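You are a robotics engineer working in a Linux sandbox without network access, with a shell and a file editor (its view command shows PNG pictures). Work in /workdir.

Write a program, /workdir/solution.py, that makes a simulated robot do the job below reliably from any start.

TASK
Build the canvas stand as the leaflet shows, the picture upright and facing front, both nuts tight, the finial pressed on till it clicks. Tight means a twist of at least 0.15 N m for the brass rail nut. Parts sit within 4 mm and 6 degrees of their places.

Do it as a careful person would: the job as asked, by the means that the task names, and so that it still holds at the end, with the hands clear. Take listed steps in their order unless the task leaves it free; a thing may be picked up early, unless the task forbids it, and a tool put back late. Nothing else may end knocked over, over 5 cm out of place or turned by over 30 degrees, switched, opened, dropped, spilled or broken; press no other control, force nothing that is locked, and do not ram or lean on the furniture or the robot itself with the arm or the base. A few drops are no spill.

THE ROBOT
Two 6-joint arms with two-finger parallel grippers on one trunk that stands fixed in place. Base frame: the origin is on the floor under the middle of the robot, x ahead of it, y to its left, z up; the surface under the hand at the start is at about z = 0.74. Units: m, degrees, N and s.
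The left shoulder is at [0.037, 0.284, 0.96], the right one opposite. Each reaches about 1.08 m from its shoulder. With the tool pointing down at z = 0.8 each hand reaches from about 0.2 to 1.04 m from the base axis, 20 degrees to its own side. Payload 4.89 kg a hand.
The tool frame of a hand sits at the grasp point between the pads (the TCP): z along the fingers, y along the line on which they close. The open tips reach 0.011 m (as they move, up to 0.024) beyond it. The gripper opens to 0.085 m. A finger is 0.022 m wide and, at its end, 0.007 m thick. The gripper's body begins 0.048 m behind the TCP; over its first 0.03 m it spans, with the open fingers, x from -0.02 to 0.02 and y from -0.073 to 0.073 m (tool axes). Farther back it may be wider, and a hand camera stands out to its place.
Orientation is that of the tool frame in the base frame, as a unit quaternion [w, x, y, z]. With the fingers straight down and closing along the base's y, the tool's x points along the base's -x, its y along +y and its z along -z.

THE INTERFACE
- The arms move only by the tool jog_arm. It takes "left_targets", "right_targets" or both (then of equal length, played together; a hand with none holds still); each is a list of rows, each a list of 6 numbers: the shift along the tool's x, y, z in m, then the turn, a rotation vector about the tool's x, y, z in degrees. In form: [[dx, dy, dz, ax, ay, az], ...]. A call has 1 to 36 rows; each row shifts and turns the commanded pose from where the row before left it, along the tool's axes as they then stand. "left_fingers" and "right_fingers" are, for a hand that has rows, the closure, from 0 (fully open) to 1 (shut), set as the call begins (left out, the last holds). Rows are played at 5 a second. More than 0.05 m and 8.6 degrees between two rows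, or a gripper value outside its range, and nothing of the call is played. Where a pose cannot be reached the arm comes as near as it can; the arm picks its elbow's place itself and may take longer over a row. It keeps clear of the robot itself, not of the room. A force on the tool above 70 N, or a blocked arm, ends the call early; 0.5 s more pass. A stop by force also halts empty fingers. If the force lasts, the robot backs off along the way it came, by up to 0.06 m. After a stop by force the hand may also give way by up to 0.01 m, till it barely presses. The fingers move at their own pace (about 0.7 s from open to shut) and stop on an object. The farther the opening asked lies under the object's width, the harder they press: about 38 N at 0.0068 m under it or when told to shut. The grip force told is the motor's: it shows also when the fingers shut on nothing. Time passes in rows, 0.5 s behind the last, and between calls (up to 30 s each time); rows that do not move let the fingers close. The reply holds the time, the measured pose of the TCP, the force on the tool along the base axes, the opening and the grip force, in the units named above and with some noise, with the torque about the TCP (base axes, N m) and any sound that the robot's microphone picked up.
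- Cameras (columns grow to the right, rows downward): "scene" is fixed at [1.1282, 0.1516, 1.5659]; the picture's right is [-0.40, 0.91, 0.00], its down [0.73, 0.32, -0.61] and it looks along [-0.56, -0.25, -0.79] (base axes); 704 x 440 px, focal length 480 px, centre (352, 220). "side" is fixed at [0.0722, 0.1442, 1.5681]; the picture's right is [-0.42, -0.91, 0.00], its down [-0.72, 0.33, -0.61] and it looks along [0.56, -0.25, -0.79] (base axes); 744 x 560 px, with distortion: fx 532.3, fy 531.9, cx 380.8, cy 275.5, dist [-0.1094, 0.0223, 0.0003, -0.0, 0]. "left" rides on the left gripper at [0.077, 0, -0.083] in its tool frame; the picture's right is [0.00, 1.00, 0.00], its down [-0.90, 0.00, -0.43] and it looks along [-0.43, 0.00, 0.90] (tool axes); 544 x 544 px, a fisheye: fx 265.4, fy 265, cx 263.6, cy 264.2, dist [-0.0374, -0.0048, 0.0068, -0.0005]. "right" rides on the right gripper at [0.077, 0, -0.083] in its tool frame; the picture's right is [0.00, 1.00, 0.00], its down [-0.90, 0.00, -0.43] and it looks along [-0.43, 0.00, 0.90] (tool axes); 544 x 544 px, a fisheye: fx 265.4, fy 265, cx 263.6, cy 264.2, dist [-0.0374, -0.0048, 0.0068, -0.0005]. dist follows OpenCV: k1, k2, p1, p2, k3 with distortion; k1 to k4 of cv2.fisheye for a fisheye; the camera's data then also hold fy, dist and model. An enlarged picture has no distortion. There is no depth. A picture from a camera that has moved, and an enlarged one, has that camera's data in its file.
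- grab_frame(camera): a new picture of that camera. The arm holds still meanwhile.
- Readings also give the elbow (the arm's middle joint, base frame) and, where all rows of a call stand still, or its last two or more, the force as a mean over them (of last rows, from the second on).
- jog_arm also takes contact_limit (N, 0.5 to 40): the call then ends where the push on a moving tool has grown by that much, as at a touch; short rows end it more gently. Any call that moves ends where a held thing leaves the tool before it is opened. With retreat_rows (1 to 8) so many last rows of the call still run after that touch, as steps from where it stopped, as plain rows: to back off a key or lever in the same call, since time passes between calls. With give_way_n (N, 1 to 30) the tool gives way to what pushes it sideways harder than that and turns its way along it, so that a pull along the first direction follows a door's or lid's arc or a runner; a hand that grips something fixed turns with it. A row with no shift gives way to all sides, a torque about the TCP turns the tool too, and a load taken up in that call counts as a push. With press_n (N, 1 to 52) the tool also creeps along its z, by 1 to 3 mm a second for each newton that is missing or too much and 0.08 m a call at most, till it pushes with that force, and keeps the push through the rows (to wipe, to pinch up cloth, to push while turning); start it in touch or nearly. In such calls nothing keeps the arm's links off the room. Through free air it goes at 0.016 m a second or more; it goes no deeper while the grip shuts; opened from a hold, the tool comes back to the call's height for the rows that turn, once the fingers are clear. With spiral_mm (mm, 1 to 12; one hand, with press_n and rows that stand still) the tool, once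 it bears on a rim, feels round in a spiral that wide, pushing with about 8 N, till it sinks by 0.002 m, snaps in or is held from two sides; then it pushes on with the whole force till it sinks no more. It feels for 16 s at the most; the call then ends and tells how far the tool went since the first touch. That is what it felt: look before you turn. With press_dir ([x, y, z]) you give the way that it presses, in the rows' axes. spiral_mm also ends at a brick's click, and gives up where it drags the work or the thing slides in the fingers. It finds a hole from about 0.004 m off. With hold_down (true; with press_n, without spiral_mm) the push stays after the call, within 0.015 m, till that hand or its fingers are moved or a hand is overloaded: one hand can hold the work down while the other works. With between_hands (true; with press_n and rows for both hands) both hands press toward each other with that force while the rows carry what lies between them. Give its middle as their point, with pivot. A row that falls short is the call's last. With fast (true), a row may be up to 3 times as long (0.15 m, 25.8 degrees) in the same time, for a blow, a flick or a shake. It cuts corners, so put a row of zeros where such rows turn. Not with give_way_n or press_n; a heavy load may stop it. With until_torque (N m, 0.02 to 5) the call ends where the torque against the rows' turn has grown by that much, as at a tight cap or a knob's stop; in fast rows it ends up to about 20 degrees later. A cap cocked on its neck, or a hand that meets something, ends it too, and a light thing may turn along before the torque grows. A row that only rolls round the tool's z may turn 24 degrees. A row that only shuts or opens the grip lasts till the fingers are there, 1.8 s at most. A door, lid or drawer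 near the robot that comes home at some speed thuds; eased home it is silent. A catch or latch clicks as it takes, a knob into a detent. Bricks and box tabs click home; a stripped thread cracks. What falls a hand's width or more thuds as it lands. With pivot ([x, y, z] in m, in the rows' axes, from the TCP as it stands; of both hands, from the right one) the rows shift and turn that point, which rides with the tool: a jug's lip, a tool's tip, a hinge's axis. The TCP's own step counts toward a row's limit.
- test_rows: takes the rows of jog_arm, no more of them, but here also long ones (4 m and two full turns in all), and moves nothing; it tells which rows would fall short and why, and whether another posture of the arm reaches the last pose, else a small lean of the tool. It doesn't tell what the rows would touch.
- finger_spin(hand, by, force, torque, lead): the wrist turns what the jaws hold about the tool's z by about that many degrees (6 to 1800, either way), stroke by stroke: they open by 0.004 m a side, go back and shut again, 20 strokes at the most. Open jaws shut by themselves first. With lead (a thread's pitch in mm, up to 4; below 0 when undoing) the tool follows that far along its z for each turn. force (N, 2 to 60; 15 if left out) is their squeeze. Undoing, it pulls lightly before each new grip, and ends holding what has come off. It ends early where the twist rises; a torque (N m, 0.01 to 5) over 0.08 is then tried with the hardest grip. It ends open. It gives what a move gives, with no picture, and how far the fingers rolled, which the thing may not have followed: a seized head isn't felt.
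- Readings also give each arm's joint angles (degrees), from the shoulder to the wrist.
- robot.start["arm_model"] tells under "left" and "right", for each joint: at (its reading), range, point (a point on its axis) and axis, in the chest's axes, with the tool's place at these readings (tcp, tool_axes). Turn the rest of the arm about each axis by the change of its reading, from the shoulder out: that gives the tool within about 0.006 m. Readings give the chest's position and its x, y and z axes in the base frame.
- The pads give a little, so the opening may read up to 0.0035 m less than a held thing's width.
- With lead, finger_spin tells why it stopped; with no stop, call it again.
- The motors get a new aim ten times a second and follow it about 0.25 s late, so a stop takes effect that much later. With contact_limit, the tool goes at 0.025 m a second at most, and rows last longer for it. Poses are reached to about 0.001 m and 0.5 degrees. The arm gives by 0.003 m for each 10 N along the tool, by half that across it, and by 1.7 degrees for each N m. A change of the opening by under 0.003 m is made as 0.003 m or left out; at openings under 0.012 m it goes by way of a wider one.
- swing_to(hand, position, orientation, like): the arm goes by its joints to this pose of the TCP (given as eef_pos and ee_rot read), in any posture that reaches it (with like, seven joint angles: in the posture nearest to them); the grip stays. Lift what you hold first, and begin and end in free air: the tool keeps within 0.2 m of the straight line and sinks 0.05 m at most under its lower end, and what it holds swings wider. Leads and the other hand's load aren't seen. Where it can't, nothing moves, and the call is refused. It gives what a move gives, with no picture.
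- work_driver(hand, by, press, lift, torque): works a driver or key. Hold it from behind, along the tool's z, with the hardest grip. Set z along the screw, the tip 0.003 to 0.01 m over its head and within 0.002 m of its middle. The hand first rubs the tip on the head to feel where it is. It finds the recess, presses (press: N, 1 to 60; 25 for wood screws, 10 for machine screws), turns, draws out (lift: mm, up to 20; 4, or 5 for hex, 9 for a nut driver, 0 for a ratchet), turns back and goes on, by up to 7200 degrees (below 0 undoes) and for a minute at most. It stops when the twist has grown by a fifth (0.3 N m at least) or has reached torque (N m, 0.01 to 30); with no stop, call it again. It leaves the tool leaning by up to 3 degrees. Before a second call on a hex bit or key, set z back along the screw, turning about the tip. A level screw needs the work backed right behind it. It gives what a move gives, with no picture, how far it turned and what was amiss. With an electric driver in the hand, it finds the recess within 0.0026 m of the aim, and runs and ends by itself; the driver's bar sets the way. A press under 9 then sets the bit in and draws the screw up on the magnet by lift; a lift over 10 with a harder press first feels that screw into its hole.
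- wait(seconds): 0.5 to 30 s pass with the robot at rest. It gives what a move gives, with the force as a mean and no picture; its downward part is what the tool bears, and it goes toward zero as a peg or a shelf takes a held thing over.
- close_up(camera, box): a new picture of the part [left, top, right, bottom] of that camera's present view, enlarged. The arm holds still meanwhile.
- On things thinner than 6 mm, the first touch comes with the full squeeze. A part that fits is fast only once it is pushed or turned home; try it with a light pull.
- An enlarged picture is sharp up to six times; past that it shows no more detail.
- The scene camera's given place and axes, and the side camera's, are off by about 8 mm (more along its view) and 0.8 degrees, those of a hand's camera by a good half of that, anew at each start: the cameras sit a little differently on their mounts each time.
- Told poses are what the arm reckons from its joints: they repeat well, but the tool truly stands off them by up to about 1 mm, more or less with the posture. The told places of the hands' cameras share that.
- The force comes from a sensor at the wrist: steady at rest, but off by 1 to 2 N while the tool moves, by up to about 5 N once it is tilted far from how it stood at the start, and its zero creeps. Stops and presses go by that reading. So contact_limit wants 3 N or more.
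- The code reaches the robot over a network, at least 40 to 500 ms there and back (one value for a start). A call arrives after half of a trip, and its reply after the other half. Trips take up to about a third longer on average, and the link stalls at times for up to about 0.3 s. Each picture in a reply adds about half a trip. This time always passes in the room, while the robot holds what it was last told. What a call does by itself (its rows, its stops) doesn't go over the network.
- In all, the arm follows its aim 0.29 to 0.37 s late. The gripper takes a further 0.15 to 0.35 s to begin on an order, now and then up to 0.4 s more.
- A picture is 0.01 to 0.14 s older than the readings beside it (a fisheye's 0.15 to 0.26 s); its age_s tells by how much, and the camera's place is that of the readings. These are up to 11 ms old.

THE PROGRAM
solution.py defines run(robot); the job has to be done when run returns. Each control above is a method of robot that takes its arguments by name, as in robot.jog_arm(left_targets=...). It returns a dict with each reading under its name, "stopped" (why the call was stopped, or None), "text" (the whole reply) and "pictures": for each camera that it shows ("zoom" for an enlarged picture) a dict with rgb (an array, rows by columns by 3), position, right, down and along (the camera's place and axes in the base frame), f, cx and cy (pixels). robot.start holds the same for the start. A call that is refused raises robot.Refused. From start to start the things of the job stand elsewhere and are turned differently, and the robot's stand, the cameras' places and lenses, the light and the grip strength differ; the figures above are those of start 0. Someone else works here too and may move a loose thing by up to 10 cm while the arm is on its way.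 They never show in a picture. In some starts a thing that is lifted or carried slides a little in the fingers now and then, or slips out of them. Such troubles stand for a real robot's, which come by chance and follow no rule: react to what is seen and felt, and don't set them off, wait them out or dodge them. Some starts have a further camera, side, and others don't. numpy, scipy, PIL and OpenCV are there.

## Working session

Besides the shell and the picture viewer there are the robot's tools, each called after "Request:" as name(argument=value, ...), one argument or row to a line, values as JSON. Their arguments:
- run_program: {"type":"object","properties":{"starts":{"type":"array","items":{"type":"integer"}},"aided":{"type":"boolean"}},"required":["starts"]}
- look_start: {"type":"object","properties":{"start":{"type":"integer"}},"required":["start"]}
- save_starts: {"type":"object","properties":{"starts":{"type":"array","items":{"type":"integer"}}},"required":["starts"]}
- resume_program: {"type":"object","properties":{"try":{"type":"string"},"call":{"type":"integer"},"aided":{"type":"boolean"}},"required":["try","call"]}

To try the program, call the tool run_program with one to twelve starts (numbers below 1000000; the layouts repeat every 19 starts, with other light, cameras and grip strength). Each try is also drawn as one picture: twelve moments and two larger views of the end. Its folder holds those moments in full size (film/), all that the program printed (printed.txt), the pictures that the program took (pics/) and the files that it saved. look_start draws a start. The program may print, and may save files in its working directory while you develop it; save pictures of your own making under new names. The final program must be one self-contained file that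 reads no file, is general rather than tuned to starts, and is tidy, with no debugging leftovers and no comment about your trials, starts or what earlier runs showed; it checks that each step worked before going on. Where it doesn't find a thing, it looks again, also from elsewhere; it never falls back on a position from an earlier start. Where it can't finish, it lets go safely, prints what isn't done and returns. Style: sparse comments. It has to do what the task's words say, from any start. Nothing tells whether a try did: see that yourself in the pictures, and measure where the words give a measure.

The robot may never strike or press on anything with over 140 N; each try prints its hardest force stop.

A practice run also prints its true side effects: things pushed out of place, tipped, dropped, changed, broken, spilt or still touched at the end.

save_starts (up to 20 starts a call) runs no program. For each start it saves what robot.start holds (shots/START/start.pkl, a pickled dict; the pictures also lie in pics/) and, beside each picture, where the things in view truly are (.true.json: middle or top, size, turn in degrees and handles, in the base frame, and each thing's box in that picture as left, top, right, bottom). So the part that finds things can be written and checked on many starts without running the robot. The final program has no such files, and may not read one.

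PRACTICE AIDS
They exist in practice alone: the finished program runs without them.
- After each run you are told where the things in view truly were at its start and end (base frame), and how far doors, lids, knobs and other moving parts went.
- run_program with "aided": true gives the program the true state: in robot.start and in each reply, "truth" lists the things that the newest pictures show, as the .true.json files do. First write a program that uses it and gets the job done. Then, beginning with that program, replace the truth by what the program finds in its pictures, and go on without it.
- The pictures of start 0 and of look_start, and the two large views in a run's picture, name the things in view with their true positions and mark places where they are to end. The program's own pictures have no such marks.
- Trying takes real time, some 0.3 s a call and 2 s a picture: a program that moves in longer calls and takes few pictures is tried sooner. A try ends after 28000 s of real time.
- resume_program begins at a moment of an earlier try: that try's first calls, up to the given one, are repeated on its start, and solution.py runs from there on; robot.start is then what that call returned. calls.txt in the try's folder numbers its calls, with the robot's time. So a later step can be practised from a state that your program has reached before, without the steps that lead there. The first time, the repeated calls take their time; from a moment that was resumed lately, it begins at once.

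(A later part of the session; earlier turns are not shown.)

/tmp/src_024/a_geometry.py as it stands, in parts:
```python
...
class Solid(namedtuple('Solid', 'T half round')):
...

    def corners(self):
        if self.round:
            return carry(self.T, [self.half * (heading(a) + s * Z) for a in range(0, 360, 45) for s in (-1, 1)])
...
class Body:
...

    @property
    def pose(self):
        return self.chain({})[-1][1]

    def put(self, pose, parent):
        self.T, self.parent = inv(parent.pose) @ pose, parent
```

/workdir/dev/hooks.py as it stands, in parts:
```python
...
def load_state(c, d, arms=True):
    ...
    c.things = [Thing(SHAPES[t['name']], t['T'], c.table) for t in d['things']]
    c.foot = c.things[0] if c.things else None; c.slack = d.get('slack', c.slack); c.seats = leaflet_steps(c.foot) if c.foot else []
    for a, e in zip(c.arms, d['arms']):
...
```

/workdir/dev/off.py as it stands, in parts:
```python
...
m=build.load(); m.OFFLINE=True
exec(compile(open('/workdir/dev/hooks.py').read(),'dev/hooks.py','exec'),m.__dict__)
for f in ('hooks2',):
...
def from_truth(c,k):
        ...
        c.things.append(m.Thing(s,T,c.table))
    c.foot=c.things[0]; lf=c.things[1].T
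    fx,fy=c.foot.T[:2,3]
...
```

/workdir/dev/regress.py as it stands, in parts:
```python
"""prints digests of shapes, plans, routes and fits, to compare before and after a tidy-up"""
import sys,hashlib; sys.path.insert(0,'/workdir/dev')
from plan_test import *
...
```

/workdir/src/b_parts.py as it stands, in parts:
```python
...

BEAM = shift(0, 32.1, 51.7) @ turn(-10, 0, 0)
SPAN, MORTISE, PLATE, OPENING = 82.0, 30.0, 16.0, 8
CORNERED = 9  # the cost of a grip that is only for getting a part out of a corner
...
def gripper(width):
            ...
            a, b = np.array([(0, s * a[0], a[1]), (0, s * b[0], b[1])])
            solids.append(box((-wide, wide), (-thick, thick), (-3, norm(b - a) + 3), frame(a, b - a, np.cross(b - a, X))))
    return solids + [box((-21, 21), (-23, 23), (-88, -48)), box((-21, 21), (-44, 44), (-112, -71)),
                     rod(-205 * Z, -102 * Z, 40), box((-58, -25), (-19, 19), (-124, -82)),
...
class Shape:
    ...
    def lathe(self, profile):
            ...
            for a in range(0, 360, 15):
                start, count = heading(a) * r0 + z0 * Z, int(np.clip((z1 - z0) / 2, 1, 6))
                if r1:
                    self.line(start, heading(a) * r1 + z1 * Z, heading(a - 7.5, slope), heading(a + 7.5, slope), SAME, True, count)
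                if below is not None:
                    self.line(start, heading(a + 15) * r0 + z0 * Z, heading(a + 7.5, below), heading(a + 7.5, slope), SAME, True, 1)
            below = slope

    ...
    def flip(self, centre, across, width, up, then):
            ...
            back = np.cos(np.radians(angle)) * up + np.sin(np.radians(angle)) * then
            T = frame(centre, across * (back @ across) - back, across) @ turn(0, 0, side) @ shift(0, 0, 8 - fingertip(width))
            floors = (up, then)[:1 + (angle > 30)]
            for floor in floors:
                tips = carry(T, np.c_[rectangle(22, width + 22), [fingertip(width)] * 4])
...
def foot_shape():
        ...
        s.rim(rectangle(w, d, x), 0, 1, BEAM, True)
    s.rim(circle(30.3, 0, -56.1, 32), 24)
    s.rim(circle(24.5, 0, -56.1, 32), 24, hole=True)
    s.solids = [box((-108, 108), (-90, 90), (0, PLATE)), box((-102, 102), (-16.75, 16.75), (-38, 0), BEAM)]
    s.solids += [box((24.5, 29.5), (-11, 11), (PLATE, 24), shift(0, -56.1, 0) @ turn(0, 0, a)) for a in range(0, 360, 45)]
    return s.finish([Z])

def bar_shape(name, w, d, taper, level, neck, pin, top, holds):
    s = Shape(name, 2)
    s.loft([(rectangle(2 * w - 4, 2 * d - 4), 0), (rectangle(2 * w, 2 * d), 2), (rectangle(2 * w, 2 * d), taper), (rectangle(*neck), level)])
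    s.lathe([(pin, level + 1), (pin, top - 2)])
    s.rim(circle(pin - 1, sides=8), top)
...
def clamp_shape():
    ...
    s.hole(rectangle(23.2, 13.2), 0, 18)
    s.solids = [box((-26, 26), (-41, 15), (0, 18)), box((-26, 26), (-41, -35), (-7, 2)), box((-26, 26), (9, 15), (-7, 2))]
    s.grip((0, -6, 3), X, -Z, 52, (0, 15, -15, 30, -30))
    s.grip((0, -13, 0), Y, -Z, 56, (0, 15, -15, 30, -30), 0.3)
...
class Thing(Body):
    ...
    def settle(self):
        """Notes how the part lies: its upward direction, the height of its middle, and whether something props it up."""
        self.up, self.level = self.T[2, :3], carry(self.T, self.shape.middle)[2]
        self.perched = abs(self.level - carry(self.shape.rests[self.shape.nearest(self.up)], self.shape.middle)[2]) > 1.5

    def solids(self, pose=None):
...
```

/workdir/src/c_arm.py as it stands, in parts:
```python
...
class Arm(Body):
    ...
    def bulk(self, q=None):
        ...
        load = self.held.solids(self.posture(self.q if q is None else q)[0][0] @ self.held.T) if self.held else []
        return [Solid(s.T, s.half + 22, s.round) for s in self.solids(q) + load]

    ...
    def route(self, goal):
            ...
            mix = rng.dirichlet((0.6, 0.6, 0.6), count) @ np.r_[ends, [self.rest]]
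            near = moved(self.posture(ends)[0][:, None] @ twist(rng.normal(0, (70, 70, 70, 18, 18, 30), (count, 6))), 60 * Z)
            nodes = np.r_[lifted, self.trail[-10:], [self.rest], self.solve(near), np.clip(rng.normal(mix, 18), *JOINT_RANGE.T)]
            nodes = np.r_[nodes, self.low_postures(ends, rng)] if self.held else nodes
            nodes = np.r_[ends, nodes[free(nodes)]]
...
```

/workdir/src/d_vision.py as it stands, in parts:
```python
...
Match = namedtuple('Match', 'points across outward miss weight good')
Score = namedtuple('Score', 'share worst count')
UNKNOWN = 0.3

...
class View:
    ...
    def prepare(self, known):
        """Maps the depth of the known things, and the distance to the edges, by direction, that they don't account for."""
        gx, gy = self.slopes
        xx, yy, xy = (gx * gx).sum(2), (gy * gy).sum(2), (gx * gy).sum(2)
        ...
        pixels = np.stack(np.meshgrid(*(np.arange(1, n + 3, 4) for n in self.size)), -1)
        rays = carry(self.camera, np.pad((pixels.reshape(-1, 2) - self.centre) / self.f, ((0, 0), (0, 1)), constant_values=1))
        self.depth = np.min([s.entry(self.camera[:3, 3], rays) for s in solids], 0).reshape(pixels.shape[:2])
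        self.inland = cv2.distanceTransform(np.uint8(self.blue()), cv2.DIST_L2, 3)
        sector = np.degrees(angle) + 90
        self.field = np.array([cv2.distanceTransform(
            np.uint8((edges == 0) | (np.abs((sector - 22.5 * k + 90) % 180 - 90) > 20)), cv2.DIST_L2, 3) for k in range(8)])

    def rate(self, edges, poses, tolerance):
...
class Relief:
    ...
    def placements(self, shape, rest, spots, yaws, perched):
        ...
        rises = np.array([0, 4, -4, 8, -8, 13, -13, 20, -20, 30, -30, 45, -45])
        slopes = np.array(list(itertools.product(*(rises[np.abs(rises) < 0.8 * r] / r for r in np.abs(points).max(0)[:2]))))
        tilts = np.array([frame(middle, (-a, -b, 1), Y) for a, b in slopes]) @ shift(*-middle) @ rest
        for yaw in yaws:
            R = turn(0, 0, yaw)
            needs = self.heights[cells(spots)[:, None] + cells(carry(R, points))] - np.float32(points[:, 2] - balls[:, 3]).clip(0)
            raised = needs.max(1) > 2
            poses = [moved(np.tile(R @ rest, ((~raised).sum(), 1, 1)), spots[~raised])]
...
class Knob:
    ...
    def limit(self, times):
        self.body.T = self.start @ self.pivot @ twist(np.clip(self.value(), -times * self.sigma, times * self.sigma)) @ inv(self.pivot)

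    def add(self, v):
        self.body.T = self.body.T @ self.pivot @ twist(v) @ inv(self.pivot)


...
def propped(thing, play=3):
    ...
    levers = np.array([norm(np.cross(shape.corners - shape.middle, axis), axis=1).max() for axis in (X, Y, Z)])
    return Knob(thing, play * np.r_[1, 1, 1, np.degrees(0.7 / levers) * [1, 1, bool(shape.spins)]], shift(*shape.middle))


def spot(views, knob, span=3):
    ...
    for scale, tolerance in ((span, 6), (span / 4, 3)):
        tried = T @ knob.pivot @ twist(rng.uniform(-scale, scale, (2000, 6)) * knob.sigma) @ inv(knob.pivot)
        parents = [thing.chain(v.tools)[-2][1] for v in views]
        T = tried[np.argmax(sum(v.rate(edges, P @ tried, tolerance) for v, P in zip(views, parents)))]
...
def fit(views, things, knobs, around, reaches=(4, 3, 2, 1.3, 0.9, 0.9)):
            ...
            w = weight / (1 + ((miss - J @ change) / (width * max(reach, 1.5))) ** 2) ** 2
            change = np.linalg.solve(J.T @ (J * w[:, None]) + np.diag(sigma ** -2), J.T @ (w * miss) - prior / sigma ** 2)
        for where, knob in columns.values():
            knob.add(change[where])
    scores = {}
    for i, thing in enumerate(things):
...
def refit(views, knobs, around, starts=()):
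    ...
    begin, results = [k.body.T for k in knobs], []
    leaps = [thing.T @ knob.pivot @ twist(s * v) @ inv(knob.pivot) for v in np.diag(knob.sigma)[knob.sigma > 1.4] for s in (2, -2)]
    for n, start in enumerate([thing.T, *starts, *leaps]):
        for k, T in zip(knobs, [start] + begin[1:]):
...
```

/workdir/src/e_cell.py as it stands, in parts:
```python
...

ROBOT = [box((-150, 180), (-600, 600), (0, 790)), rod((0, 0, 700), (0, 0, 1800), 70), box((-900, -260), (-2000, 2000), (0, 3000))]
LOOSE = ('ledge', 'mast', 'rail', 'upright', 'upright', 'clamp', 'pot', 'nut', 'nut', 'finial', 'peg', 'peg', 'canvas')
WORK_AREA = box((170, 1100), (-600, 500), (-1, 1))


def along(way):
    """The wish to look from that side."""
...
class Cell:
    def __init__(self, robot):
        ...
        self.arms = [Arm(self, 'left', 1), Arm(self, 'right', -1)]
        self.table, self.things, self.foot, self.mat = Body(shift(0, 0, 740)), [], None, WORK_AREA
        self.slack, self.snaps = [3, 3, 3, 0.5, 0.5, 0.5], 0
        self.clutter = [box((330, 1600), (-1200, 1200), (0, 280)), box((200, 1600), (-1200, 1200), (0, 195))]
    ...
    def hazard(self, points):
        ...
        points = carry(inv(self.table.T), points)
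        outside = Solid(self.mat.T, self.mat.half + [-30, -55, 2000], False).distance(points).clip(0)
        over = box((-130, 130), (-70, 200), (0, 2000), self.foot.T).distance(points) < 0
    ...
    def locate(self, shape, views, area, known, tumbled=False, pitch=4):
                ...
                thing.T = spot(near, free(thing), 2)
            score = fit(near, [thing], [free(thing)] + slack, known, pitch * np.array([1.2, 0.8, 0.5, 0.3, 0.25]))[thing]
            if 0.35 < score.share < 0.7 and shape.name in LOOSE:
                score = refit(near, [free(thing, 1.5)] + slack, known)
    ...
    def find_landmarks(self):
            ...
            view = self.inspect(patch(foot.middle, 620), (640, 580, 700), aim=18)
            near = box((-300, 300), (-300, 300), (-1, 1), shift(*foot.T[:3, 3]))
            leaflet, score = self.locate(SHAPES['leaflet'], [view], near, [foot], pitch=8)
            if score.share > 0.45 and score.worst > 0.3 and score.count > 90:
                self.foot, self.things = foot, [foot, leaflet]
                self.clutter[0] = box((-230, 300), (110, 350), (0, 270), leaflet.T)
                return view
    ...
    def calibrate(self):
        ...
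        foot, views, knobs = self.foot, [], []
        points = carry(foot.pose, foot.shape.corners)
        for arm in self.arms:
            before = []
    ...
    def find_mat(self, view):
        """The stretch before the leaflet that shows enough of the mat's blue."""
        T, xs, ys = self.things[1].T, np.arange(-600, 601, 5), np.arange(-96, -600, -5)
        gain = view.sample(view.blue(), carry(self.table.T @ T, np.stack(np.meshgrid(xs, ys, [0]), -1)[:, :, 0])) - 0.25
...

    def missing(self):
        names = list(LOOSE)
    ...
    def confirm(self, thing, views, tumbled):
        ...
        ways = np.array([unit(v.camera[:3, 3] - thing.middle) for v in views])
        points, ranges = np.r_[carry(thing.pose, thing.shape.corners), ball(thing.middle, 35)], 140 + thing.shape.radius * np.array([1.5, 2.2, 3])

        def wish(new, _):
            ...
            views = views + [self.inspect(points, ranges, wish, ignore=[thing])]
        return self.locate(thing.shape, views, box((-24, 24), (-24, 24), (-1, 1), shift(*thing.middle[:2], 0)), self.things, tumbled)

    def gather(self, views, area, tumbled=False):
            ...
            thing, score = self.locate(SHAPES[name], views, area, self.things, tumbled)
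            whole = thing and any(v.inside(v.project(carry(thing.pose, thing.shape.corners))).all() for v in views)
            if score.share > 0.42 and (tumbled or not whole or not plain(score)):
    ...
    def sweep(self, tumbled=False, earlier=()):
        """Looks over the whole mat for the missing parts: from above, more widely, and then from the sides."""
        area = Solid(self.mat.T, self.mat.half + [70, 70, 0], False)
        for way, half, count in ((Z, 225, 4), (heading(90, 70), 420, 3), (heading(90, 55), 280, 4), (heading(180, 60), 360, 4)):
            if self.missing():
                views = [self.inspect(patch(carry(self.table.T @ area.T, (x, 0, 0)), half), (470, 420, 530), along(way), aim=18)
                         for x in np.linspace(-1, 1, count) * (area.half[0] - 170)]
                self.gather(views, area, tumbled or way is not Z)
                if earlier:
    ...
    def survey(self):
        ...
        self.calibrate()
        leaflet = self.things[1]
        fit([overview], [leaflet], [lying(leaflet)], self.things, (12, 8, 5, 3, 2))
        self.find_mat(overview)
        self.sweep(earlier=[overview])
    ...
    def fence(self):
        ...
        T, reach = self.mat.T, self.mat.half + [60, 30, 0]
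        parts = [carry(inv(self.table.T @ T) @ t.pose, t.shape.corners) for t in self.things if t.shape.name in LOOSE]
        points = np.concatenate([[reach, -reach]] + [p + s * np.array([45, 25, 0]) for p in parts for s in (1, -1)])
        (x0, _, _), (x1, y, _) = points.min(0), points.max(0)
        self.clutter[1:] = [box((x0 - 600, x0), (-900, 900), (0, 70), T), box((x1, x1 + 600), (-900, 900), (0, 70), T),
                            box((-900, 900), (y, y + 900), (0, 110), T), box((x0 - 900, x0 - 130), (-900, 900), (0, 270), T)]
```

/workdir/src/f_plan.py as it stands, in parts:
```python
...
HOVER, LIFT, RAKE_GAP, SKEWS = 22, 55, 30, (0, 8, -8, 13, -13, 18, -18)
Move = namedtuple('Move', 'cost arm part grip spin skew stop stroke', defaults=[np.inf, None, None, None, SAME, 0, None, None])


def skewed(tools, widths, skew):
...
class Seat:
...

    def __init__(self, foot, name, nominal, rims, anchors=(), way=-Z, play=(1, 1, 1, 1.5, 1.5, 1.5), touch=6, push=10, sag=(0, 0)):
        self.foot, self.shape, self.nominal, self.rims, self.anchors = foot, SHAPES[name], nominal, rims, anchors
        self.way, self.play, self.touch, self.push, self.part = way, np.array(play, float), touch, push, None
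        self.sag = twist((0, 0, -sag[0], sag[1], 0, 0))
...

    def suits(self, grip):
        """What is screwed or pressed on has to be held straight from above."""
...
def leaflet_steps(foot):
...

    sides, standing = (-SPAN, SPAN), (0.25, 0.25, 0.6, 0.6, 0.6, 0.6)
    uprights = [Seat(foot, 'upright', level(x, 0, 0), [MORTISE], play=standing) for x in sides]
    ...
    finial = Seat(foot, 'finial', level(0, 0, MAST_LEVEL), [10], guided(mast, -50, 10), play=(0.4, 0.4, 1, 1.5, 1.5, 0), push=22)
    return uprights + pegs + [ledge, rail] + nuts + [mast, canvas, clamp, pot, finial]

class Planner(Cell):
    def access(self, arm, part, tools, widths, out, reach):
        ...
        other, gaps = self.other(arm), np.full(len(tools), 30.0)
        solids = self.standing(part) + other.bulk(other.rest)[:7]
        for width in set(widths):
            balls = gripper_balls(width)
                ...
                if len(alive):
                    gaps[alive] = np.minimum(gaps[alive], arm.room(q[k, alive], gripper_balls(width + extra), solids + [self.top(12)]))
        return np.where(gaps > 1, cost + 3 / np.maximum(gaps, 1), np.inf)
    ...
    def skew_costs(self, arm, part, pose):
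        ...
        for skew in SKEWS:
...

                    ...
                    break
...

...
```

```bash
cd /workdir && cat > /tmp/t1.py <<'E'
import sys; sys.path.insert(0,'/workdir/dev')
from sub import sub
B,C,D,E,F,G=['src/%s.py'%n for n in 'b_parts c_arm d_vision e_cell f_plan g_job'.split()]
sub(B,'''            solids.append(box((-wide, wide), (-thick, thick), (-3, norm(b - a) + 3), frame(a, b - a, np.cross(b - a, X))))
''','''            link = frame(a, b - a, np.cross(b - a, X))
            solids.append(box((-wide, wide), (-thick, thick), (-3, norm(b - a) + 3), link))
''')
sub(B,'''                start, count = heading(a) * r0 + z0 * Z, int(np.clip((z1 - z0) / 2, 1, 6))
                if r1:
                    self.line(start, heading(a) * r1 + z1 * Z, heading(a - 7.5, slope), heading(a + 7.5, slope), SAME, True, count)
                if below is not None:
                    self.line(start, heading(a + 15) * r0 + z0 * Z, heading(a + 7.5, below), heading(a + 7.5, slope), SAME, True, 1)
''','''                start, face = heading(a) * r0 + z0 * Z, heading(a + 7.5, slope)
                if r1:
                    count = int(np.clip((z1 - z0) / 2, 1, 6))
                    self.line(start, heading(a) * r1 + z1 * Z, heading(a - 7.5, slope), face, smooth=True, count=count)
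                if below is not None:
                    self.line(start, heading(a + 15) * r0 + z0 * Z, heading(a + 7.5, below), face, smooth=True, count=1)
''')
sub(B,'''            T = frame(centre, across * (back @ across) - back, across) @ turn(0, 0, side) @ shift(0, 0, 8 - fingertip(width))
''','''            T = frame(centre, across * (back @ across) - back, across) @ turn(0, 0, side)
            T = backed(T, fingertip(width) - 8)
''')
sub(B,'''    s.solids += [box((24.5, 29.5), (-11, 11), (PLATE, 24), shift(0, -56.1, 0) @ turn(0, 0, a)) for a in range(0, 360, 45)]
''','''    s.solids += [box((24.5, 29.5), (-11, 11), (PLATE, 24), RING @ turn(0, 0, a)) for a in range(0, 360, 45)]
''')
sub(B,'''    s.rim(circle(30.3, 0, -56.1, 32), 24)
    s.rim(circle(24.5, 0, -56.1, 32), 24, hole=True)
''','''    s.rim(circle(30.3, sides=32), 24, T=RING)
    s.rim(circle(24.5, sides=32), 24, T=RING, hole=True)
''')
sub(B,'''BEAM = shift(0, 32.1, 51.7) @ turn(-10, 0, 0)
''','''BEAM, RING = shift(0, 32.1, 51.7) @ turn(-10, 0, 0), shift(0, -56.1, 0)
''')
sub(B,'''    s.loft([(rectangle(2 * w - 4, 2 * d - 4), 0), (rectangle(2 * w, 2 * d), 2), (rectangle(2 * w, 2 * d), taper), (rectangle(*neck), level)])
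''','''    shaft = rectangle(2 * w, 2 * d)
    s.loft([(rectangle(2 * w - 4, 2 * d - 4), 0), (shaft, 2), (shaft, taper), (rectangle(*neck), level)])
''')
sub(B,'''    s.solids = [box((-26, 26), (-41, 15), (0, 18)), box((-26, 26), (-41, -35), (-7, 2)), box((-26, 26), (9, 15), (-7, 2))]
''','''    s.solids = [box((-26, 26), (-41, 15), (0, 18))] + [box((-26, 26), lip, (-7, 2)) for lip in ((-41, -35), (9, 15))]
''')
sub(B,'''        """Notes how the part lies: its upward direction, the height of its middle, and whether something props it up."""
        self.up, self.level = self.T[2, :3], carry(self.T, self.shape.middle)[2]
        self.perched = abs(self.level - carry(self.shape.rests[self.shape.nearest(self.up)], self.shape.middle)[2]) > 1.5
''','''        """Notes how the part lies, and whether something props it up."""
        self.up, self.level = self.T[2, :3], carry(self.T, self.shape.middle)[2]
        rest = self.shape.rests[self.shape.nearest(self.up)]
        self.perched = abs(self.level - carry(rest, self.shape.middle)[2]) > 1.5
''')
sub(C,'''            near = moved(self.posture(ends)[0][:, None] @ twist(rng.normal(0, (70, 70, 70, 18, 18, 30), (count, 6))), 60 * Z)
            nodes = np.r_[lifted, self.trail[-10:], [self.rest], self.solve(near), np.clip(rng.normal(mix, 18), *JOINT_RANGE.T)]
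''','''            jitter = twist(rng.normal(0, (70, 70, 70, 18, 18, 30), (count, 6)))
            near = self.solve(moved(self.posture(ends)[0][:, None] @ jitter, 60 * Z))
            nodes = np.r_[lifted, self.trail[-10:], [self.rest], near, np.clip(rng.normal(mix, 18), *JOINT_RANGE.T)]
''')
sub(D,'''        """Maps the depth of the known things, and the distance to the edges, by direction, that they don't account for."""
''','''        """Maps the depth of the known things, and the distance to all other edges, by their direction."""
''')
sub(D,'''        rays = carry(self.camera, np.pad((pixels.reshape(-1, 2) - self.centre) / self.f, ((0, 0), (0, 1)), constant_values=1))
''','''        slants = (pixels.reshape(-1, 2) - self.centre) / self.f
        rays = carry(self.camera, np.c_[slants, np.ones(len(slants))])
''')
sub(D,'''        sector = np.degrees(angle) + 90
        self.field = np.array([cv2.distanceTransform(
            np.uint8((edges == 0) | (np.abs((sector - 22.5 * k + 90) % 180 - 90) > 20)), cv2.DIST_L2, 3) for k in range(8)])
''','''        askew = [np.abs((np.degrees(angle) - 22.5 * k) % 180 - 90) > 20 for k in range(8)]
        self.field = np.array([cv2.distanceTransform(np.uint8((edges == 0) | a), cv2.DIST_L2, 3) for a in askew])
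''')
sub(D,'''        slopes = np.array(list(itertools.product(*(rises[np.abs(rises) < 0.8 * r] / r for r in np.abs(points).max(0)[:2]))))
''','''        halves = np.abs(points).max(0)[:2]
        slopes = np.array(list(itertools.product(*(rises[np.abs(rises) < 0.8 * h] / h for h in halves))))
''')
sub(D,'''        for yaw in yaws:
            R = turn(0, 0, yaw)
            needs = self.heights[cells(spots)[:, None] + cells(carry(R, points))] - np.float32(points[:, 2] - balls[:, 3]).clip(0)
''','''        undersides = np.float32(points[:, 2] - balls[:, 3]).clip(0)
        for yaw in yaws:
            R = turn(0, 0, yaw)
            needs = self.heights[cells(spots)[:, None] + cells(carry(R, points))] - undersides
''')
sub(D,'''        self.body.T = self.start @ self.pivot @ twist(np.clip(self.value(), -times * self.sigma, times * self.sigma)) @ inv(self.pivot)

    def add(self, v):
        self.body.T = self.body.T @ self.pivot @ twist(v) @ inv(self.pivot)
''','''        self.body.T = self.turned(self.start, np.clip(self.value(), -times * self.sigma, times * self.sigma))

    def turned(self, T, v):
        return T @ self.pivot @ twist(v) @ inv(self.pivot)
''')
sub(D,'''            knob.add(change[where])
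''','''            knob.body.T = knob.turned(knob.body.T, change[where])
''')
sub(D,'''        tried = T @ knob.pivot @ twist(rng.uniform(-scale, scale, (2000, 6)) * knob.sigma) @ inv(knob.pivot)
''','''        tried = knob.turned(T, rng.uniform(-scale, scale, (2000, 6)) * knob.sigma)
''')
sub(D,'''    leaps = [thing.T @ knob.pivot @ twist(s * v) @ inv(knob.pivot) for v in np.diag(knob.sigma)[knob.sigma > 1.4] for s in (2, -2)]
''','''    leaps = [knob.turned(thing.T, s * v) for v in np.diag(knob.sigma)[knob.sigma > 1.4] for s in (2, -2)]
''')
sub(D,'''    return Knob(thing, play * np.r_[1, 1, 1, np.degrees(0.7 / levers) * [1, 1, bool(shape.spins)]], shift(*shape.middle))
''','''    turns = np.degrees(0.7 / levers) * [1, 1, bool(shape.spins)]
    return Knob(thing, play * np.r_[1, 1, 1, turns], shift(*shape.middle))
''')
sub(D,'''            change = np.linalg.solve(J.T @ (J * w[:, None]) + np.diag(sigma ** -2), J.T @ (w * miss) - prior / sigma ** 2)
''','''            change = np.linalg.solve((J.T * w) @ J + np.diag(sigma ** -2), J.T @ (w * miss) - prior / sigma ** 2)
''')
sub(D,'''Score = namedtuple('Score', 'share worst count')
''','''Score = namedtuple('Score', 'share worst count')  # matched edges: their share in all, and in the weakest direction
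''')
sub(E,'''ROBOT = [box((-150, 180), (-600, 600), (0, 790)), rod((0, 0, 700), (0, 0, 1800), 70), box((-900, -260), (-2000, 2000), (0, 3000))]
''','''ROBOT = [box((-150, 180), (-600, 600), (0, 790)), rod((0, 0, 700), (0, 0, 1800), 70),
         box((-900, -260), (-2000, 2000), (0, 3000))]
''')
sub(E,'''            score = fit(near, [thing], [free(thing)] + slack, known, pitch * np.array([1.2, 0.8, 0.5, 0.3, 0.25]))[thing]
''','''            reaches = pitch * np.array([1.2, 0.8, 0.5, 0.3, 0.25])
            score = fit(near, [thing], [free(thing)] + slack, known, reaches)[thing]
''')
sub(E,'''        points, ranges = np.r_[carry(thing.pose, thing.shape.corners), ball(thing.middle, 35)], 140 + thing.shape.radius * np.array([1.5, 2.2, 3])
''','''        points = np.r_[thing.corners, ball(thing.middle, 35)]
        ranges = 140 + thing.shape.radius * np.array([1.5, 2.2, 3])
''')
sub(E,'''        return self.locate(thing.shape, views, box((-24, 24), (-24, 24), (-1, 1), shift(*thing.middle[:2], 0)), self.things, tumbled)
''','''        return self.locate(thing.shape, views, square(thing.middle, 24), self.things, tumbled)
''')
sub(E,'''def along(way):''','''def square(centre, half):
    return box((-half, half), (-half, half), (-1, 1), shift(*centre[:2], 0))


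def along(way):''')
sub(E,'''            near = box((-300, 300), (-300, 300), (-1, 1), shift(*foot.T[:3, 3]))
            leaflet, score = self.locate(SHAPES['leaflet'], [view], near, [foot], pitch=8)
''','''            leaflet, score = self.locate(SHAPES['leaflet'], [view], square(foot.T[:3, 3], 300), [foot], pitch=8)
''')
sub(E,'''        for way, half, count in ((Z, 225, 4), (heading(90, 70), 420, 3), (heading(90, 55), 280, 4), (heading(180, 60), 360, 4)):
            if self.missing():
                views = [self.inspect(patch(carry(self.table.T @ area.T, (x, 0, 0)), half), (470, 420, 530), along(way), aim=18)
                         for x in np.linspace(-1, 1, count) * (area.half[0] - 170)]
''','''        for way, half, count in SWEEPS:
            if self.missing():
                centres = carry(self.table.T @ area.T, np.linspace(-X, X, count) * (area.half[0] - 170))
                views = [self.inspect(patch(c, half), (470, 420, 530), along(way), aim=18) for c in centres]
''')
sub(E,'''WORK_AREA = box((170, 1100), (-600, 500), (-1, 1))
''','''WORK_AREA = box((170, 1100), (-600, 500), (-1, 1))
SWEEPS = ((Z, 225, 4), (heading(90, 70), 420, 3), (heading(90, 55), 280, 4), (heading(180, 60), 360, 4))
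''')
sub(E,'''        self.clutter[1:] = [box((x0 - 600, x0), (-900, 900), (0, 70), T), box((x1, x1 + 600), (-900, 900), (0, 70), T),
                            box((-900, 900), (y, y + 900), (0, 110), T), box((x0 - 900, x0 - 130), (-900, 900), (0, 270), T)]
''','''        wide = (-900, 900)
        self.clutter[1:] = [box((x0 - 600, x0), wide, (0, 70), T), box((x1, x1 + 600), wide, (0, 70), T),
                            box(wide, (y, y + 900), (0, 110), T), box((x0 - 900, x0 - 130), wide, (0, 270), T)]
''')
sub(E,'''        points = carry(foot.pose, foot.shape.corners)
''','''        points = foot.corners
''')
sub(E,'''any(v.inside(v.project(carry(thing.pose, thing.shape.corners))).all() for v in views)''','''any(v.inside(v.project(thing.corners)).all() for v in views)''')
sub(E,'''        parts = [carry(inv(self.table.T @ T) @ t.pose, t.shape.corners) for t in self.things if t.shape.name in LOOSE]''',
'''        parts = [carry(inv(self.table.T @ T), t.corners) for t in self.things if t.shape.name in LOOSE]''')
sub(B,'''    @property
    def middle(self):
        return carry(self.pose, self.shape.middle)
''','''    @property
    def middle(self):
        return carry(self.pose, self.shape.middle)

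    @property
    def corners(self):
        return carry(self.pose, self.shape.corners)
''')
# planner
sub(F,'''Move = namedtuple('Move', 'cost arm part grip spin skew stop stroke', defaults=[np.inf, None, None, None, SAME, 0, None, None])
''','''Move = namedtuple('Move', 'cost arm part grip spin skew stop stroke',
                  defaults=[np.inf, None, None, None, SAME, 0, None, None])
''')
sub(F,'''    def __init__(self, foot, name, nominal, rims, anchors=(), way=-Z, play=(1, 1, 1, 1.5, 1.5, 1.5), touch=6, push=10, sag=(0, 0)):
''','''    def __init__(self, foot, name, nominal, rims, anchors=(), way=-Z, play=(1, 1, 1, 1.5, 1.5, 1.5),
                 touch=6, push=10, sag=(0, 0)):
''')
s=open('/workdir/'+F).read()
a=s.index("    sides, standing = (-SPAN, SPAN)"); b=s.index("    return uprights + pegs")
s=s[:a]+'''    def astride(height):
        return [anchor for u, x in zip(uprights, sides) for anchor in guided(u, 0, height, x=x)]

    sides, standing = (-SPAN, SPAN), (0.25, 0.25, 0.6, 0.6, 0.6, 0.6)
    uprights = [Seat(foot, 'upright', level(x, 0, 0), [MORTISE], play=standing) for x in sides]
    pegs = [Seat(foot, 'peg', u.nominal @ frame((0, -25, PEG_LEVEL), Y, Z), [19], guided(u, 18, 32), way=Z,
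                 play=(0.4, 0.4, 1, 1.5, 1.5, 0), touch=3, push=3) for u in uprights]
    ledge = Seat(foot, 'ledge', level(0, 0, LEDGE_LEVEL), [150, 125], astride(125), touch=4, push=4, sag=(0.4, 3))
    rail = Seat(foot, 'rail', level(0, 0, RAIL_LEVEL), [25], astride(25), push=6, sag=(-0.3, 0))
    nuts = [Seat(foot, 'nut', level(x, 0, RAIL_LEVEL + 14), [11], guided(u, -50, 11),
                 play=(0.4, 0.4, 1, 1, 1, 0), touch=4, push=4) for u, x in zip(uprights, sides)]
    mast = Seat(foot, 'mast', level(0, 0, 0), [RAIL_LEVEL + 14, LEDGE_LEVEL + 16, MORTISE],
                guided(None, MORTISE) + guided(rail, RAIL_LEVEL + 7), play=standing, push=15)
    canvas = Seat(foot, 'canvas', level(0, -22.8, LEDGE_LEVEL + 16), [8], guided(ledge, 0) + guided(rail, 116),
                  play=(2, 2, 1, 1.5, 1, 1.5), touch=4, push=3)
    clamp = Seat(foot, 'clamp', level(0, 0, CLAMP_LEVEL), [42, 32], guided(mast, 0, 32),
                 touch=4, push=3, sag=(2.2, -0.8))
    pot = Seat(foot, 'pot', RING @ shift(0, 0, PLATE), [8], play=(1.5, 1.5, 1, 1, 1, 0), touch=4, push=3)
    finial = Seat(foot, 'finial', level(0, 0, MAST_LEVEL), [10], guided(mast, -50, 10),
                  play=(0.4, 0.4, 1, 1.5, 1.5, 0), push=22)
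'''+s[b:]
open('/workdir/'+F,'w').write(s)
sub(F,'''        solids = self.standing(part) + other.bulk(other.rest)[:7]
''','''        solids = self.standing(part) + other.bulk(other.rest)[:7] + [self.top(12)]
''')
sub(F,'''gripper_balls(width + extra), solids + [self.top(12)]))''','''gripper_balls(width + extra), solids))''')
sub(F,'''        widths, rows = np.array([g.width for g in part.shape.grips]), []
        for skew in SKEWS:
            tools, bite = skewed(pose @ np.array([g.T for g in part.shape.grips]), widths, skew), np.zeros(len(widths))
            for side in (1, -1) * bool(skew):
                tips = [np.einsum('nij,nj->ni', tools[:, :3], [(x, side * (w / 2 - 1), 23.5, 1) for w in widths]) for x in (-9, 9)]
''','''        widths, rows = np.array([g.width for g in part.shape.grips]), []
        for skew in SKEWS:
            tools, bite = skewed(pose @ np.array([g.T for g in part.shape.grips]), widths, skew), np.zeros(len(widths))
            for side in (1, -1) * bool(skew):
                pads = [[(x, side * (w / 2 - 1), 23.5, 1) for w in widths] for x in (-9, 9)]
                tips = np.einsum('nij,knj->kni', tools[:, :3], pads)
''')
sub(F,'''        return clearance([*self.standing(part), *barred], points, part.shape.balls[:, 3], 50), mat.distance(points).max(1)
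''','''        gaps = clearance([*self.standing(part), *barred], points, part.shape.balls[:, 3], 50)
        return gaps, mat.distance(points).max(1)
''')
sub(F,'''        rests, rng, count = [r for r, k in zip(part.shape.rests, part.shape.ranks) if k == rank], np.random.default_rng(seed), 3000
''','''        rests = [r for r, k in zip(part.shape.rests, part.shape.ranks) if k == rank]
        rng, count = np.random.default_rng(seed), 3000
''')
sub(F,'''                pairs = [(on, stop) for on, stop in zip(self.cheapest(part, stops[n:n + 20], onward), stops[n:]) if on.arm]
''','''                batch = stops[n:n + 20]
                pairs = [(on, stop) for on, stop in zip(self.cheapest(part, batch, onward), batch) if on.arm]
''')
sub(F,'''        spots = part.middle + np.outer((0, 0.4, -0.4), length) * np.ptp(carry(part.pose, part.shape.corners) @ length) / 2
        tools = np.array([frame(part.surface(spot, Z) + 11 * bool(tilt) * heading(a, tilt), heading(a, tilt - 90), side * heading(a + 90))
                          for spot in spots for tilt in (0, 30, 50) for a in range(0, 360, 30) for side in (1, -1)])
''','''        tops = [part.surface(part.middle + t * np.ptp(part.corners @ length) * length, Z) for t in (0, 0.2, -0.2)]
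        tools = np.array([frame(top + 11 * bool(tilt) * heading(a, tilt), heading(a, tilt - 90), side * heading(a + 90))
                          for top in tops for tilt in (0, 30, 50) for a in range(0, 360, 30) for side in (1, -1)])
''')
sub(F,'''                    tool = tools[np.argmin(costs + np.linspace(0, 2, len(tools)))]
                    return Move(0, arm, part, Grip(inv(part.pose) @ tool, 0, 0), stop=moved(part.pose, distance * heading(azimuth)))
''','''                    grip = Grip(inv(part.pose) @ tools[np.argmin(costs + np.linspace(0, 2, len(tools)))], 0, 0)
                    return Move(0, arm, part, grip, stop=moved(part.pose, distance * heading(azimuth)))
''')
sub(F,'''        mast = next((t for t in self.things if t.shape.name == 'mast' and t.parent is self.table and t is not part), None)
''','''        mast = next((t for t in self.loose() if t.shape.name == 'mast' and t is not part), None)
''')
sub(E,'''    def missing(self):''','''    def loose(self):
        return [t for t in self.things if t.shape.name in LOOSE and t.parent is self.table]

    def missing(self):''')
sub(F,'''                blocked = np.where(np.min([self.berth(mast, poses)[0] for poses in sweep], 0) > 5, 0.1 * np.arange(len(starts)), np.inf)
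                costs = {arm: np.max([self.grip_costs(arm, mast, poses, grips) for poses in sweep], 0) + blocked[:, None] for arm in self.arms}
            barred = [Solid(s.T, s.half + 50, s.round) for s in part.solids(moved(part.pose, distance * way))]
            move = self.by_stop(mast, {arm: costs[arm].min(0) for arm in self.arms}, dict.fromkeys(self.arms, 0), seed, barred)
''','''                gaps = np.min([self.berth(mast, poses)[0] for poses in sweep], 0)
                blocked = np.where(gaps > 5, 0.1 * np.arange(len(starts)), np.inf)[:, None]
                costs = {arm: np.max([self.grip_costs(arm, mast, poses, grips) for poses in sweep], 0) + blocked
                         for arm in self.arms}
            barred = [s.grown(50) for s in part.solids(moved(part.pose, distance * way))]
            prices = {arm: costs[arm].min(0) for arm in self.arms}
            move = self.by_stop(mast, prices, dict.fromkeys(self.arms, 0), seed, barred)
''')
sub('src/a_geometry.py','''    def corners(self):
''','''    def grown(self, by):
        return Solid(self.T, self.half + by, self.round)

    def corners(self):
''')
sub(C,'''[Solid(s.T, s.half + 22, s.round) for s in self.solids(q) + load]''','''[s.grown(22) for s in self.solids(q) + load]''')
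sub(E,'''Solid(self.mat.T, self.mat.half + [-30, -55, 2000], False).distance''','''self.mat.grown([-30, -55, 2000]).distance''')
sub(E,'''Solid(self.mat.T, self.mat.half + [70, 70, 0], False)''','''self.mat.grown([70, 70, 0])''')
sub(F,'''Solid(self.table.T @ self.mat.T, self.mat.half + [0, 0, 500], False)''','''self.mat.at(self.table.T).grown([0, 0, 500])''')
sub(F,'''Solid(self.table.T @ self.mat.T, self.mat.half - [20, 20, 0], False)''','''self.mat.at(self.table.T).grown([-20, -20, 0])''')
sub(F,'''        """The next move toward the seat: straight there, by way of a stop, or one that makes the part easier to get at."""
''','''        """The next move toward the seat: straight there, by way of a stop, or one that brings the part in reach."""
''')
# job
sub(G,'''    return np.nanmedian((r + b - 2 * g) / total) > 0.12, np.nanmedian(((b - g) / total)[4:]) > np.nanmedian(((b - g) / total)[:2])
''','''    painted, purple = (r + b - 2 * g) / total, (b - g) / total
    return np.nanmedian(painted) > 0.12, np.nanmedian(purple[4:]) > np.nanmedian(purple[:2])
''')
sub(G,'''        points, side = patch(centre, 130 + part.shape.radius), unit((centre - self.things[1].middle) * [1, 1, 0] + 150 * Z)
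        views = [self.inspect(points, (380, 330, 450), along(way), aim=18) for way in (Z + side, Z)]
        area, self.things = box((-140, 140), (-140, 140), (-1, 1), shift(*centre[:2], 0)), [t for t in self.things if t is not part]
        others = [t for t in self.things if t.shape.name in LOOSE and t.parent is self.table]
        while True:
            self.gather(views, area, True)
''','''        points = patch(centre, 130 + part.shape.radius)
        side = unit((centre - self.leaflet.middle) * [1, 1, 0] + 150 * Z)
        views = [self.inspect(points, (380, 330, 450), along(way), aim=18) for way in (Z + side, Z)]
        self.things = [t for t in self.things if t is not part]
        others = self.loose()
        while True:
            self.gather(views, square(centre, 140), True)
''')
sub(E,'''        self.table, self.things, self.foot, self.mat = Body(shift(0, 0, 740)), [], None, WORK_AREA
''','''        self.table, self.mat = Body(shift(0, 0, 740)), WORK_AREA
        self.things, self.foot, self.leaflet = [], None, None
''')
sub(E,'''                self.foot, self.things = foot, [foot, leaflet]
''','''                self.foot, self.leaflet, self.things = foot, leaflet, [foot, leaflet]
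''')
sub(E,'''T, xs, ys = self.things[1].T, np''','''T, xs, ys = self.leaflet.T, np''')
sub(E,'''        leaflet = self.things[1]
        fit([overview], [leaflet], [lying(leaflet)], self.things, (12, 8, 5, 3, 2))
''','''        fit([overview], [self.leaflet], [lying(self.leaflet)], self.things, (12, 8, 5, 3, 2))
''')
sub(G,'''        """Corrects the poses of the knob's part, the foot and the guiding seats' parts; tells whether the stand was seen."""
''','''        """Corrects the poses of the knob's part, the foot and the guides' parts; tells whether the stand was seen."""
''')
sub(G,'''        views = self.look((arm, np.r_[points, carry(part.pose, part.shape.corners)]), *[(self.watcher, points)] * bool(self.watcher))
''','''        views = self.look((arm, np.r_[points, part.corners]), *[(self.watcher, points)] * bool(self.watcher))
''')
sub(G,'''                views = [self.inspect(points, 150 + seat.shape.radius * np.array([1.2, 1.8, 2.6]), along(way), ignore=[part])]
''','''                ranges = 150 + seat.shape.radius * np.array([1.2, 1.8, 2.6])
                views = [self.inspect(points, ranges, along(way), ignore=[part])]
''')
sub(G,'''        moves = [Move(cost + g.cost + 2 * shunned.count((arm, id(g))), arm, part, g) for arm in self.arms
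                 for cost, g in zip(self.grip_costs(arm, part, [part.pose, seat.pose], grips, -seat.inward, 10).sum(0), grips)]
''','''        costs = {arm: self.grip_costs(arm, part, [part.pose, seat.pose], grips, -seat.inward, 10) for arm in self.arms}
        moves = [Move(cost + g.cost + 2 * shunned.count((arm, id(g))), arm, part, g)
                 for arm in self.arms for cost, g in zip(costs[arm].sum(0), grips)]
''')
sub(G,'''                canvas.T = canvas.T @ shift(*canvas.shape.middle) @ turn(0, 180 * (not upright), 0) @ turn(0, 0, 180 * behind)
                canvas.T = canvas.T @ shift(*-canvas.shape.middle)
''','''                flip = turn(0, 180 * (not upright), 0) @ turn(0, 0, 180 * behind)
                canvas.T = canvas.T @ shift(*canvas.shape.middle) @ flip @ shift(*-canvas.shape.middle)
''')
sub(G,'''            area = box((-130, 130), (-130, 130), (-1, 1), self.foot.T)
            foot, score = self.locate(self.foot.shape, [view], area, [t for t in self.things if t not in self.stand()], pitch=6)
''','''            others = [t for t in self.things if t not in self.stand()]
            foot, score = self.locate(self.foot.shape, [view], square(self.foot.middle, 130), others, pitch=6)
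''')
sub(G,'''np.r_[carry(part.pose, part.shape.corners), ball(part.middle, 25)]''','''np.r_[part.corners, ball(part.middle, 25)]''')
sub(G,'''self.look((arm, carry(part.pose, part.shape.corners))))''','''self.look((arm, part.corners)))''')
sub(G,'''self.inspect(carry(T, canvas.shape.corners), (300''','''self.inspect(canvas.corners, (300''')
sub(G,'''np.concatenate([carry(t.pose, t.shape.corners) for t in self.stand()])''','''np.concatenate([t.corners for t in self.stand()])''')
sub(G,'''        self.seats, self.watcher = [], None
''','''        self.seats, self.watcher, self.busy, self.tried = [], None, None, None
''')
sub(G,'''                self.unload(next(s for s in self.seats if not s.part)) if arm.held else None
''','''                if arm.held:
                    self.unload(next(s for s in self.seats if not s.part))
''')
sub('dev/hooks.py',"    c.foot = c.things[0] if c.things else None;","    c.leaflet = c.things[1] if c.things else None; c.foot = c.things[0] if c.things else None;")
sub('dev/off.py',"    c.foot=c.things[0]; lf","    c.foot=c.things[0]; c.leaflet=c.things[1]; lf")
E
python3 /tmp/t1.py | tail; awk 'length>120{print FILENAME":"FNR":"$0}' src/*.py | cut -c5-; python3 dev/regress.py 2>&1 | tail -12 > /tmp/reg1.txt; diff /tmp/reg0.txt /tmp/reg1.txt
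```

```text
3,4c3,4
< 3 upr:L0.9 upr:L0.7 peg:L4.5>L1.8 peg:L4.5>L1.8 led:L1.8 rai:L2.6 nut:L0.9 nut:L0.9 mas:L3.4>L0.6 can:R1.5 cla:L0.8 pot:L0.7 fin:L0.5 6s
< 10 upr:R4.1>L0.4 upr:L5.9>L2.7 peg:L5.3>L1.8 peg:L6.5>L1.6 led:R0.8 rai:L2.7[mast]>L1.1 nut:R1.8 nut:L3.9>R1.6 mas:L1.4 can:R1.5 cla:R0.8 pot:L0.3 fin:R1.6 16s
---
> 3 upr:L0.9 upr:L0.7 peg:L4.5>L1.8 peg:L4.5>L1.8 led:L1.8 rai:L2.6 nut:L0.9 nut:L0.9 mas:L3.4>L0.6 can:R1.5 cla:L0.8 pot:L0.7 fin:L0.5 5s
> 10 upr:R4.1>L0.4 upr:L5.9>L2.7 peg:L5.3>L1.8 peg:L6.5>L1.6 led:R0.8 rai:L2.7[mast]>L1.1 nut:R1.8 nut:L3.9>R1.6 mas:L1.4 can:R1.5 cla:R0.8 pot:L0.3 fin:R1.6 15s
6c6
< Score(share=np.float64(0.881578947368421), worst=np.float64(0.857397558898456), count=np.int64(67)) 841d3629
---
> Score(share=np.float64(0.881578947368421), worst=np.float64(0.8573975588984559), count=np.int64(67)) 841d3629
```

```bash
cd /workdir && cat > /tmp/t2.py <<'E'
import sys; sys.path.insert(0,'/workdir/dev')
from sub import sub
B,C,D,E,F,G=['src/%s.py'%n for n in 'b_parts c_arm d_vision e_cell f_plan g_job'.split()]
sub(G,'''        if not sure(refit(views, [knob], self.things)) and len(views[0].visible(part, self.things)) > 24:
''','''        score, shown = refit(views, [knob], self.things), len(views[0].visible(part, self.things))
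        adrift = score.worst < 0.2 and (score.count < 0.75 * shown or norm(knob.value()[:3]) > 6)
        if (adrift or not sure(score)) and shown > 24:
''')
sub(G,'''            near = norm(part.pose[:3, 3] - seat.before(seat.distance(part))[:3, 3]) < 30
            if near and self.find_on_seat(seat, part):
                return
        if isinstance(trouble, (Slipped, Missing)):
            self.refind(part)
        else:
            self.find_stand()
''','''        if not isinstance(trouble, (Slipped, Missing)):
            self.find_stand()
        elif not (part.shape is seat.shape and seat.astray(part) < 30 and self.find_on_seat(seat, part)):
            self.refind(part)
''')
sub(G,'''            astray = norm(part.pose[:3, 3] - seat.before(seat.distance(part))[:3, 3])
            try:
                if astray < 12 and seat''','''            try:
                if seat.astray(part) < 12 and seat''')
sub(F,'''    def suits(self, grip):''','''    def astray(self, part):
        return norm(part.pose[:3, 3] - self.before(self.distance(part))[:3, 3])

    def suits(self, grip):''')
sub(G,"scores[s.part].share < 0.25 and","scores[s.part].share < 0.15 and")
E
python3 /tmp/t2.py | tail; for s in "3 1 0.04" "14 2 0.06"; do timeout 500 python3 dev/fuzz.py $s 2>&1 | tail -8 | cut -c1-150; done; python3 dev/build.py dev/hooks.py
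```

```text
  done nut 5s
  done mast 6s
  done canvas 2s
  done clamp 5s
   [632 c259] Setback: the fingers did not get the pot
  done pot 5s
  done finial 2s
   [721 c297] The canvas stand is built.
  done nut 3s
  done mast 23s
  done canvas 1s
   [791 c319] Setback: the part left the fingers
  done clamp 5s
  done pot 27s
  done finial 2s
   [900 c367] The canvas stand is built.
2319 lines
```

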